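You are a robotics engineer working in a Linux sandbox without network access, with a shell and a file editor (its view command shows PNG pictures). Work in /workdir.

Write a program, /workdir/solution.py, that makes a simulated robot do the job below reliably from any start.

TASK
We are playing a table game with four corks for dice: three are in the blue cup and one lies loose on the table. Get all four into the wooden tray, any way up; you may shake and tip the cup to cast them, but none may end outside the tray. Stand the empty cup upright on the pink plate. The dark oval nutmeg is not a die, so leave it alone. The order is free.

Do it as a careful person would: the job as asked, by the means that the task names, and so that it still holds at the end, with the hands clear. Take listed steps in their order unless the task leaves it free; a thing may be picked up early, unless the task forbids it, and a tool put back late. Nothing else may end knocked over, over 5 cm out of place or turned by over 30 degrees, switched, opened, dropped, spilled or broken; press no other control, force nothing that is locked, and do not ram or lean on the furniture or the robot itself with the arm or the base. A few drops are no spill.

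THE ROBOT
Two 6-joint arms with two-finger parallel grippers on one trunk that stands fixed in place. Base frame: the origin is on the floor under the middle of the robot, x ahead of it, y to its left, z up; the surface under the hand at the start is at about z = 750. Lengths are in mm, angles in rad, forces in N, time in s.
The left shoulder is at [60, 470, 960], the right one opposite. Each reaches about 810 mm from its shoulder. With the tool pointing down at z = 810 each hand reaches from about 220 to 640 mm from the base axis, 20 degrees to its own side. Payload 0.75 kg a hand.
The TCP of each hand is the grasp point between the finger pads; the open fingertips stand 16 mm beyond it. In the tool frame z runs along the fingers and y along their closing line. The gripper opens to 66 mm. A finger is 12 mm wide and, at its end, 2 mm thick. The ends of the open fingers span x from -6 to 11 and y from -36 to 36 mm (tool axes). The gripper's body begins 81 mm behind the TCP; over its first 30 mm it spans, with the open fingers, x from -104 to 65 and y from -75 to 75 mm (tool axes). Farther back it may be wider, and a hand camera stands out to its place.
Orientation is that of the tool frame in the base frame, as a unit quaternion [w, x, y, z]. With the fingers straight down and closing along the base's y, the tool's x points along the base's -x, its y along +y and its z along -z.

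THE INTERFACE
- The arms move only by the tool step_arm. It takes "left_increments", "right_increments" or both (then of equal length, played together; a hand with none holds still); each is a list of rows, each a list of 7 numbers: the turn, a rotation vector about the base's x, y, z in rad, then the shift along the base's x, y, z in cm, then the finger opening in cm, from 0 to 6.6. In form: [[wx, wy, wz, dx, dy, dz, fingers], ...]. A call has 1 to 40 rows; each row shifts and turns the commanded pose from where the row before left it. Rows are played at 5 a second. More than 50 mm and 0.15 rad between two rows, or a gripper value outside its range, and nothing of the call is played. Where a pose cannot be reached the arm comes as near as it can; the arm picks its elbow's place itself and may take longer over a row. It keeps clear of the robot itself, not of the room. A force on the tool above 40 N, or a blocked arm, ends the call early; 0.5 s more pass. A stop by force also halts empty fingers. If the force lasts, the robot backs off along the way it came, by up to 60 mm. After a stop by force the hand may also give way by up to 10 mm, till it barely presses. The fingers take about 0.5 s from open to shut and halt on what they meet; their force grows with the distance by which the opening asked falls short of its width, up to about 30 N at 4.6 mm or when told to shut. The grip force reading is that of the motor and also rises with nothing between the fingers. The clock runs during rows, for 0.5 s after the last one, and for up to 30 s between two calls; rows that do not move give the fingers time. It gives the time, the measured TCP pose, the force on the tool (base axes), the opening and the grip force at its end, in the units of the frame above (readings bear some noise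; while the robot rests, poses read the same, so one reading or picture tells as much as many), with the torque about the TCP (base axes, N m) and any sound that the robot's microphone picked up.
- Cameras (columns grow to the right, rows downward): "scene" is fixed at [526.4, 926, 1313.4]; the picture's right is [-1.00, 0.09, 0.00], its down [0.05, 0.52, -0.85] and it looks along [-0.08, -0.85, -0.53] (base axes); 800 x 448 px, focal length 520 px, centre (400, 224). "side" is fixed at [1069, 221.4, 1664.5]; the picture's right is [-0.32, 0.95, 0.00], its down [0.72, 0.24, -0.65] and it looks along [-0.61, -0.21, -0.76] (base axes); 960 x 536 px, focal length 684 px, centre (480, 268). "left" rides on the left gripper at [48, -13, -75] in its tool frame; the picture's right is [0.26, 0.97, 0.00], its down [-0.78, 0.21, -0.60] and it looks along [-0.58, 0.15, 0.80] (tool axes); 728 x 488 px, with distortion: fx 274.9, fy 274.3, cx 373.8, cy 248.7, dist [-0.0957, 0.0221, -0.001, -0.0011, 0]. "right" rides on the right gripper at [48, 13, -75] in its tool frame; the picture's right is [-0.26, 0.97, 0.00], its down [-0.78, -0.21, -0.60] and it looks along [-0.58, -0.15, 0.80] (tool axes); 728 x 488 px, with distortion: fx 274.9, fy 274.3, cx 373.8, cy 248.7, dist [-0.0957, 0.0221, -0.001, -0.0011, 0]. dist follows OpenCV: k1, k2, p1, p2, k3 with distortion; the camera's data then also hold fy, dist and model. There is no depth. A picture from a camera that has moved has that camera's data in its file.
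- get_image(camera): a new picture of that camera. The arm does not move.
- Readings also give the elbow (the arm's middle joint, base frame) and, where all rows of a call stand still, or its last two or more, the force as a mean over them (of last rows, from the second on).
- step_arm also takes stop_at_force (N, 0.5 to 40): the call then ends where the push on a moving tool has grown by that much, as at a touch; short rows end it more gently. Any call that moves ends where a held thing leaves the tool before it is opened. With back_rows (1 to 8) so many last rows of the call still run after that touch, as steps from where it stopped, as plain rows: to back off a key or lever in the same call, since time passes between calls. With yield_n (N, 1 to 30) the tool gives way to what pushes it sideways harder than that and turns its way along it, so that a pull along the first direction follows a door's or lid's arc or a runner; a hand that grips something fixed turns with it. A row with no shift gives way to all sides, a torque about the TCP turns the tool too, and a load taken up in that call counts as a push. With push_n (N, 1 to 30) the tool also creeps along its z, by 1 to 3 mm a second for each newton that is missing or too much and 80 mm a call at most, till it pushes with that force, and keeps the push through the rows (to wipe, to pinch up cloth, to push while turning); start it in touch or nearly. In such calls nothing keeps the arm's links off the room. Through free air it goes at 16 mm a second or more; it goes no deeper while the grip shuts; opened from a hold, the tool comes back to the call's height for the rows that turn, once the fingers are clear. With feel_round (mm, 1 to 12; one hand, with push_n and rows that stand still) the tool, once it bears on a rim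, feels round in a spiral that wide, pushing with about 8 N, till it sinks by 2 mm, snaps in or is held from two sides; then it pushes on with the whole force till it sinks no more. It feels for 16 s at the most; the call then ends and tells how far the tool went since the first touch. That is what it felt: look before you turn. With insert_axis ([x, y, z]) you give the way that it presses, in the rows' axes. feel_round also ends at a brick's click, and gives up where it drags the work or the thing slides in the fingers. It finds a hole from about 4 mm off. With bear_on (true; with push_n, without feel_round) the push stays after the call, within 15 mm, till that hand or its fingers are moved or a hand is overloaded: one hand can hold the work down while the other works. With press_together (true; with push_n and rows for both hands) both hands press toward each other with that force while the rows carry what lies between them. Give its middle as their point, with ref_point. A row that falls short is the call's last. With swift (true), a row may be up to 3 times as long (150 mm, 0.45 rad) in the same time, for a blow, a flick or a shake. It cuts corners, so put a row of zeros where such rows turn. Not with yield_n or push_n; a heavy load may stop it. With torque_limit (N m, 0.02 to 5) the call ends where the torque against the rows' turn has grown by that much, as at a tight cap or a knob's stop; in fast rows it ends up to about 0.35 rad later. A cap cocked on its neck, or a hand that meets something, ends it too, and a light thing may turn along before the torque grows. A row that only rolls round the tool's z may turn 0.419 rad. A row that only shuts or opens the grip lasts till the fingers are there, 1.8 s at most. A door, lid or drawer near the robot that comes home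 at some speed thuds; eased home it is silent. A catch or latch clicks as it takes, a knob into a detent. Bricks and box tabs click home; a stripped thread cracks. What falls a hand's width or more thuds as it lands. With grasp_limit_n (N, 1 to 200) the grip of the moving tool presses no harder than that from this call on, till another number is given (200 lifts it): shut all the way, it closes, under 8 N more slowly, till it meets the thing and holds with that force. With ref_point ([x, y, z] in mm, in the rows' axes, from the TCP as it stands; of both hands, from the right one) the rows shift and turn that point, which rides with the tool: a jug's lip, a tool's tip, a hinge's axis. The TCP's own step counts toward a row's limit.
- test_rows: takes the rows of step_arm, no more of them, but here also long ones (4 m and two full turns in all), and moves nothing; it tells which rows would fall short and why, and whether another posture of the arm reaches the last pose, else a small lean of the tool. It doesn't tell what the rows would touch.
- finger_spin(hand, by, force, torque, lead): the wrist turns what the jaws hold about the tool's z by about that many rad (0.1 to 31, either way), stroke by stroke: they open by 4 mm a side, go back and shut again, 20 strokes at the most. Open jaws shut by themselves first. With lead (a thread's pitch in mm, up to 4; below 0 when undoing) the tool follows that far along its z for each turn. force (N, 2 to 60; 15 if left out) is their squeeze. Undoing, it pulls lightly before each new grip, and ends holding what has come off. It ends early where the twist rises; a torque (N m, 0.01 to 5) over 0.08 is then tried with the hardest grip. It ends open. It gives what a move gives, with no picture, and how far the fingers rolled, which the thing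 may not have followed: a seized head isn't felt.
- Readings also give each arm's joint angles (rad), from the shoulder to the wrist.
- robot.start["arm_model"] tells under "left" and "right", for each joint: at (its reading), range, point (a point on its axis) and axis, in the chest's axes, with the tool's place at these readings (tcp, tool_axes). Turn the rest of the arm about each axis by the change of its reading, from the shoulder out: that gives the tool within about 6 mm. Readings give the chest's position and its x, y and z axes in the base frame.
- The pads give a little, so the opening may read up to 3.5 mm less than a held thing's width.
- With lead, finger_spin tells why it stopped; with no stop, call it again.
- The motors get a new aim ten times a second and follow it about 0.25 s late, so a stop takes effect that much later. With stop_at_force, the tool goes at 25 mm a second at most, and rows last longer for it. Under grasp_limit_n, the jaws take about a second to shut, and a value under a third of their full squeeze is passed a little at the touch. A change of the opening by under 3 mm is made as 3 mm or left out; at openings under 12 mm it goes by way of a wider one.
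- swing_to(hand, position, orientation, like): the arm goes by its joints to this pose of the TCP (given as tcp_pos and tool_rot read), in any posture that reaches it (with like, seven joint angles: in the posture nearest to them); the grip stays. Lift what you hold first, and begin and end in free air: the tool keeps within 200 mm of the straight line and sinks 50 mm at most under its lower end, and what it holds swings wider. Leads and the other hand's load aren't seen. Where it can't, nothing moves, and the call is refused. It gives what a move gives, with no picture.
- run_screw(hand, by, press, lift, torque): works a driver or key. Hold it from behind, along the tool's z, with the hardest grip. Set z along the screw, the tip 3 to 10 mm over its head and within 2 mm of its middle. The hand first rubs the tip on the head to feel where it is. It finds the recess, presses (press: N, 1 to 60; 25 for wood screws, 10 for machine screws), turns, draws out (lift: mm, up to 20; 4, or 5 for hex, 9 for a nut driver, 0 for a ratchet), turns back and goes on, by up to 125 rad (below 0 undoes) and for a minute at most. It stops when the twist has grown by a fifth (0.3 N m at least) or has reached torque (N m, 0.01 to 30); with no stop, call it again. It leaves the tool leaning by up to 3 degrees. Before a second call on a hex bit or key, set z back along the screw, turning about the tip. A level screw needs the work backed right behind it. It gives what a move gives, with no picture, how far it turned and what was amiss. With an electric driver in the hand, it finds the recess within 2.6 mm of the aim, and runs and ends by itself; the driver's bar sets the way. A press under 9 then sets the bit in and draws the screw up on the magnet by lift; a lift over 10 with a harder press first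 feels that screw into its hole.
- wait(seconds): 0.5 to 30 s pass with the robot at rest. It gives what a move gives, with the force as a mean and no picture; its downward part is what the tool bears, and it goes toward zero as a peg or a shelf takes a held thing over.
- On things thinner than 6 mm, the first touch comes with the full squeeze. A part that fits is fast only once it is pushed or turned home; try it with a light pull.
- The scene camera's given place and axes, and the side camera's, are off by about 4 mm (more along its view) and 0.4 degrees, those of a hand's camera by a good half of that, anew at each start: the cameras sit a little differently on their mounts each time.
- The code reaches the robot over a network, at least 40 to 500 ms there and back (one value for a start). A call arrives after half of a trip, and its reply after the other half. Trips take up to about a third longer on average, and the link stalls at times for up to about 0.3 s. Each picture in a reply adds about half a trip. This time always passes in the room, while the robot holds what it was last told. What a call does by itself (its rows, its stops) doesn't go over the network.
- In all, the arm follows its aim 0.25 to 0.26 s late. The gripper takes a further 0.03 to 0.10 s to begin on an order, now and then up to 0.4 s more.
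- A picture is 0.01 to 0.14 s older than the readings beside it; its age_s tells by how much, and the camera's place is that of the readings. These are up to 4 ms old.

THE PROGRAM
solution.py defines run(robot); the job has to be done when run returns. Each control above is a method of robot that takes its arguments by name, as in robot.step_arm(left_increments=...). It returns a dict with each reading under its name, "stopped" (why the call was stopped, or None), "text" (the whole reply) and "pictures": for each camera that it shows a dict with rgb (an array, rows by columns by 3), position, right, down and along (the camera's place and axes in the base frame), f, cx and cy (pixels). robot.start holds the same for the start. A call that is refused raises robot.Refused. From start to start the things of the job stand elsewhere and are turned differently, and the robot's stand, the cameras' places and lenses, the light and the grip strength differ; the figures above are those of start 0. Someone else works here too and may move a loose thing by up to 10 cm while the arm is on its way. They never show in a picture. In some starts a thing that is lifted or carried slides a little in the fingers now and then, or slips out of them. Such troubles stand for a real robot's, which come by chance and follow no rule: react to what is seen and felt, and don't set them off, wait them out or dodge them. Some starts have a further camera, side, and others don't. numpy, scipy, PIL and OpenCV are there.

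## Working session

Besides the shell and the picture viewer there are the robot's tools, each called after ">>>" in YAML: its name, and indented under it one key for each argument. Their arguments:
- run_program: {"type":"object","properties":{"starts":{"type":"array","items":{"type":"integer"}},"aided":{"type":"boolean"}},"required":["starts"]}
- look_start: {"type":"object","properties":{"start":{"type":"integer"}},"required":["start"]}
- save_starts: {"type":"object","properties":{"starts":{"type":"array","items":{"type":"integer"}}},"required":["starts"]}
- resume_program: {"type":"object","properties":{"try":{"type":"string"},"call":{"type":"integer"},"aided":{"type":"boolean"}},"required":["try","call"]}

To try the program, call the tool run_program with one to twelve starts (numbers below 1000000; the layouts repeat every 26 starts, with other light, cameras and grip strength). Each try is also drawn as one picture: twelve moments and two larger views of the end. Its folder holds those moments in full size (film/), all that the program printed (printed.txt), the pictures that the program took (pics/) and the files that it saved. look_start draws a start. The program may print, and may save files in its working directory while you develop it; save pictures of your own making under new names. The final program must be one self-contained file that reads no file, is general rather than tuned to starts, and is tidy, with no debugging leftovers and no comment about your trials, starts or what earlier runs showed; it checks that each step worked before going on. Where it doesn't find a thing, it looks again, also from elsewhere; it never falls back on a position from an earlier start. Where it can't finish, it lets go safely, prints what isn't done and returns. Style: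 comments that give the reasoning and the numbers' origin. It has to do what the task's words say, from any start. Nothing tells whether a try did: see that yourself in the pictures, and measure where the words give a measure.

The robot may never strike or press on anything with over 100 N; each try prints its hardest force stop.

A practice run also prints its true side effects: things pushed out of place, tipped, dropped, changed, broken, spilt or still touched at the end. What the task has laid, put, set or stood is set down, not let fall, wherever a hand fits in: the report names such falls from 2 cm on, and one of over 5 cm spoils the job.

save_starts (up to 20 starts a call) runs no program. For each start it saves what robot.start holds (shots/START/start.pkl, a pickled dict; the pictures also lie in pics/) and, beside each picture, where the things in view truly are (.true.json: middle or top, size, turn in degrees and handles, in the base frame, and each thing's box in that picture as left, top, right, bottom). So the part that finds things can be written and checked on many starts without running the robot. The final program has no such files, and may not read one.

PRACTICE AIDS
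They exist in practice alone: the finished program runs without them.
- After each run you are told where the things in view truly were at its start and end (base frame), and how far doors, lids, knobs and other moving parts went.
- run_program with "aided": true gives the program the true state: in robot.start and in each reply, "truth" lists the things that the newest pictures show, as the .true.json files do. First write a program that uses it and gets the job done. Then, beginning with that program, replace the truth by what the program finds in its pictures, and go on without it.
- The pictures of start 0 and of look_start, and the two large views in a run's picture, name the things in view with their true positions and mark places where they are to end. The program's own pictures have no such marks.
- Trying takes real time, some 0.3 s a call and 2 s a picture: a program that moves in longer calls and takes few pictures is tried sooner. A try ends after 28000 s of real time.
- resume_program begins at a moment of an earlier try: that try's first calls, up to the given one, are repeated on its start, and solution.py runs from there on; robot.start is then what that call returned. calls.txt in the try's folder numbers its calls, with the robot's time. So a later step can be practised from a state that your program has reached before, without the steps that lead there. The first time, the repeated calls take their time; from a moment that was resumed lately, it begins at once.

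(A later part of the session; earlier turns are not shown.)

View /tmp/retry84.png

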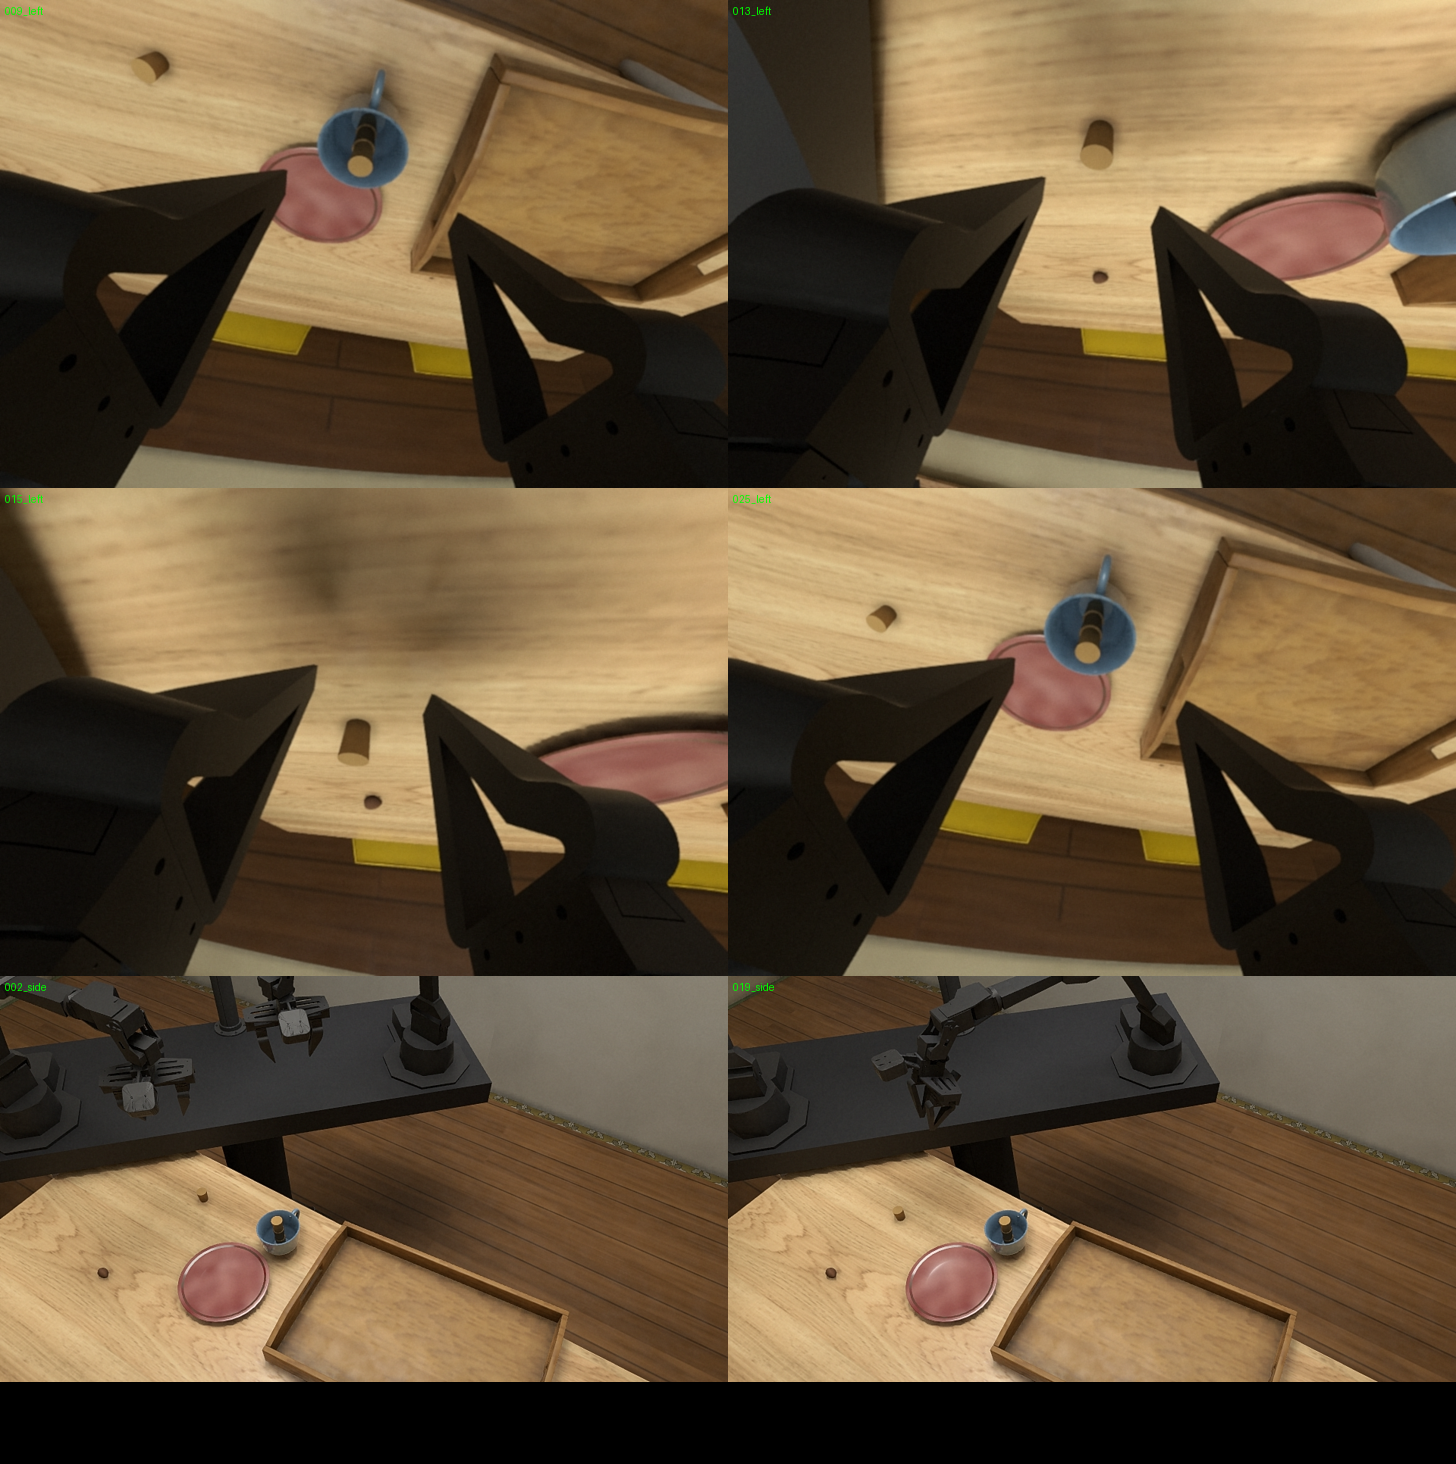

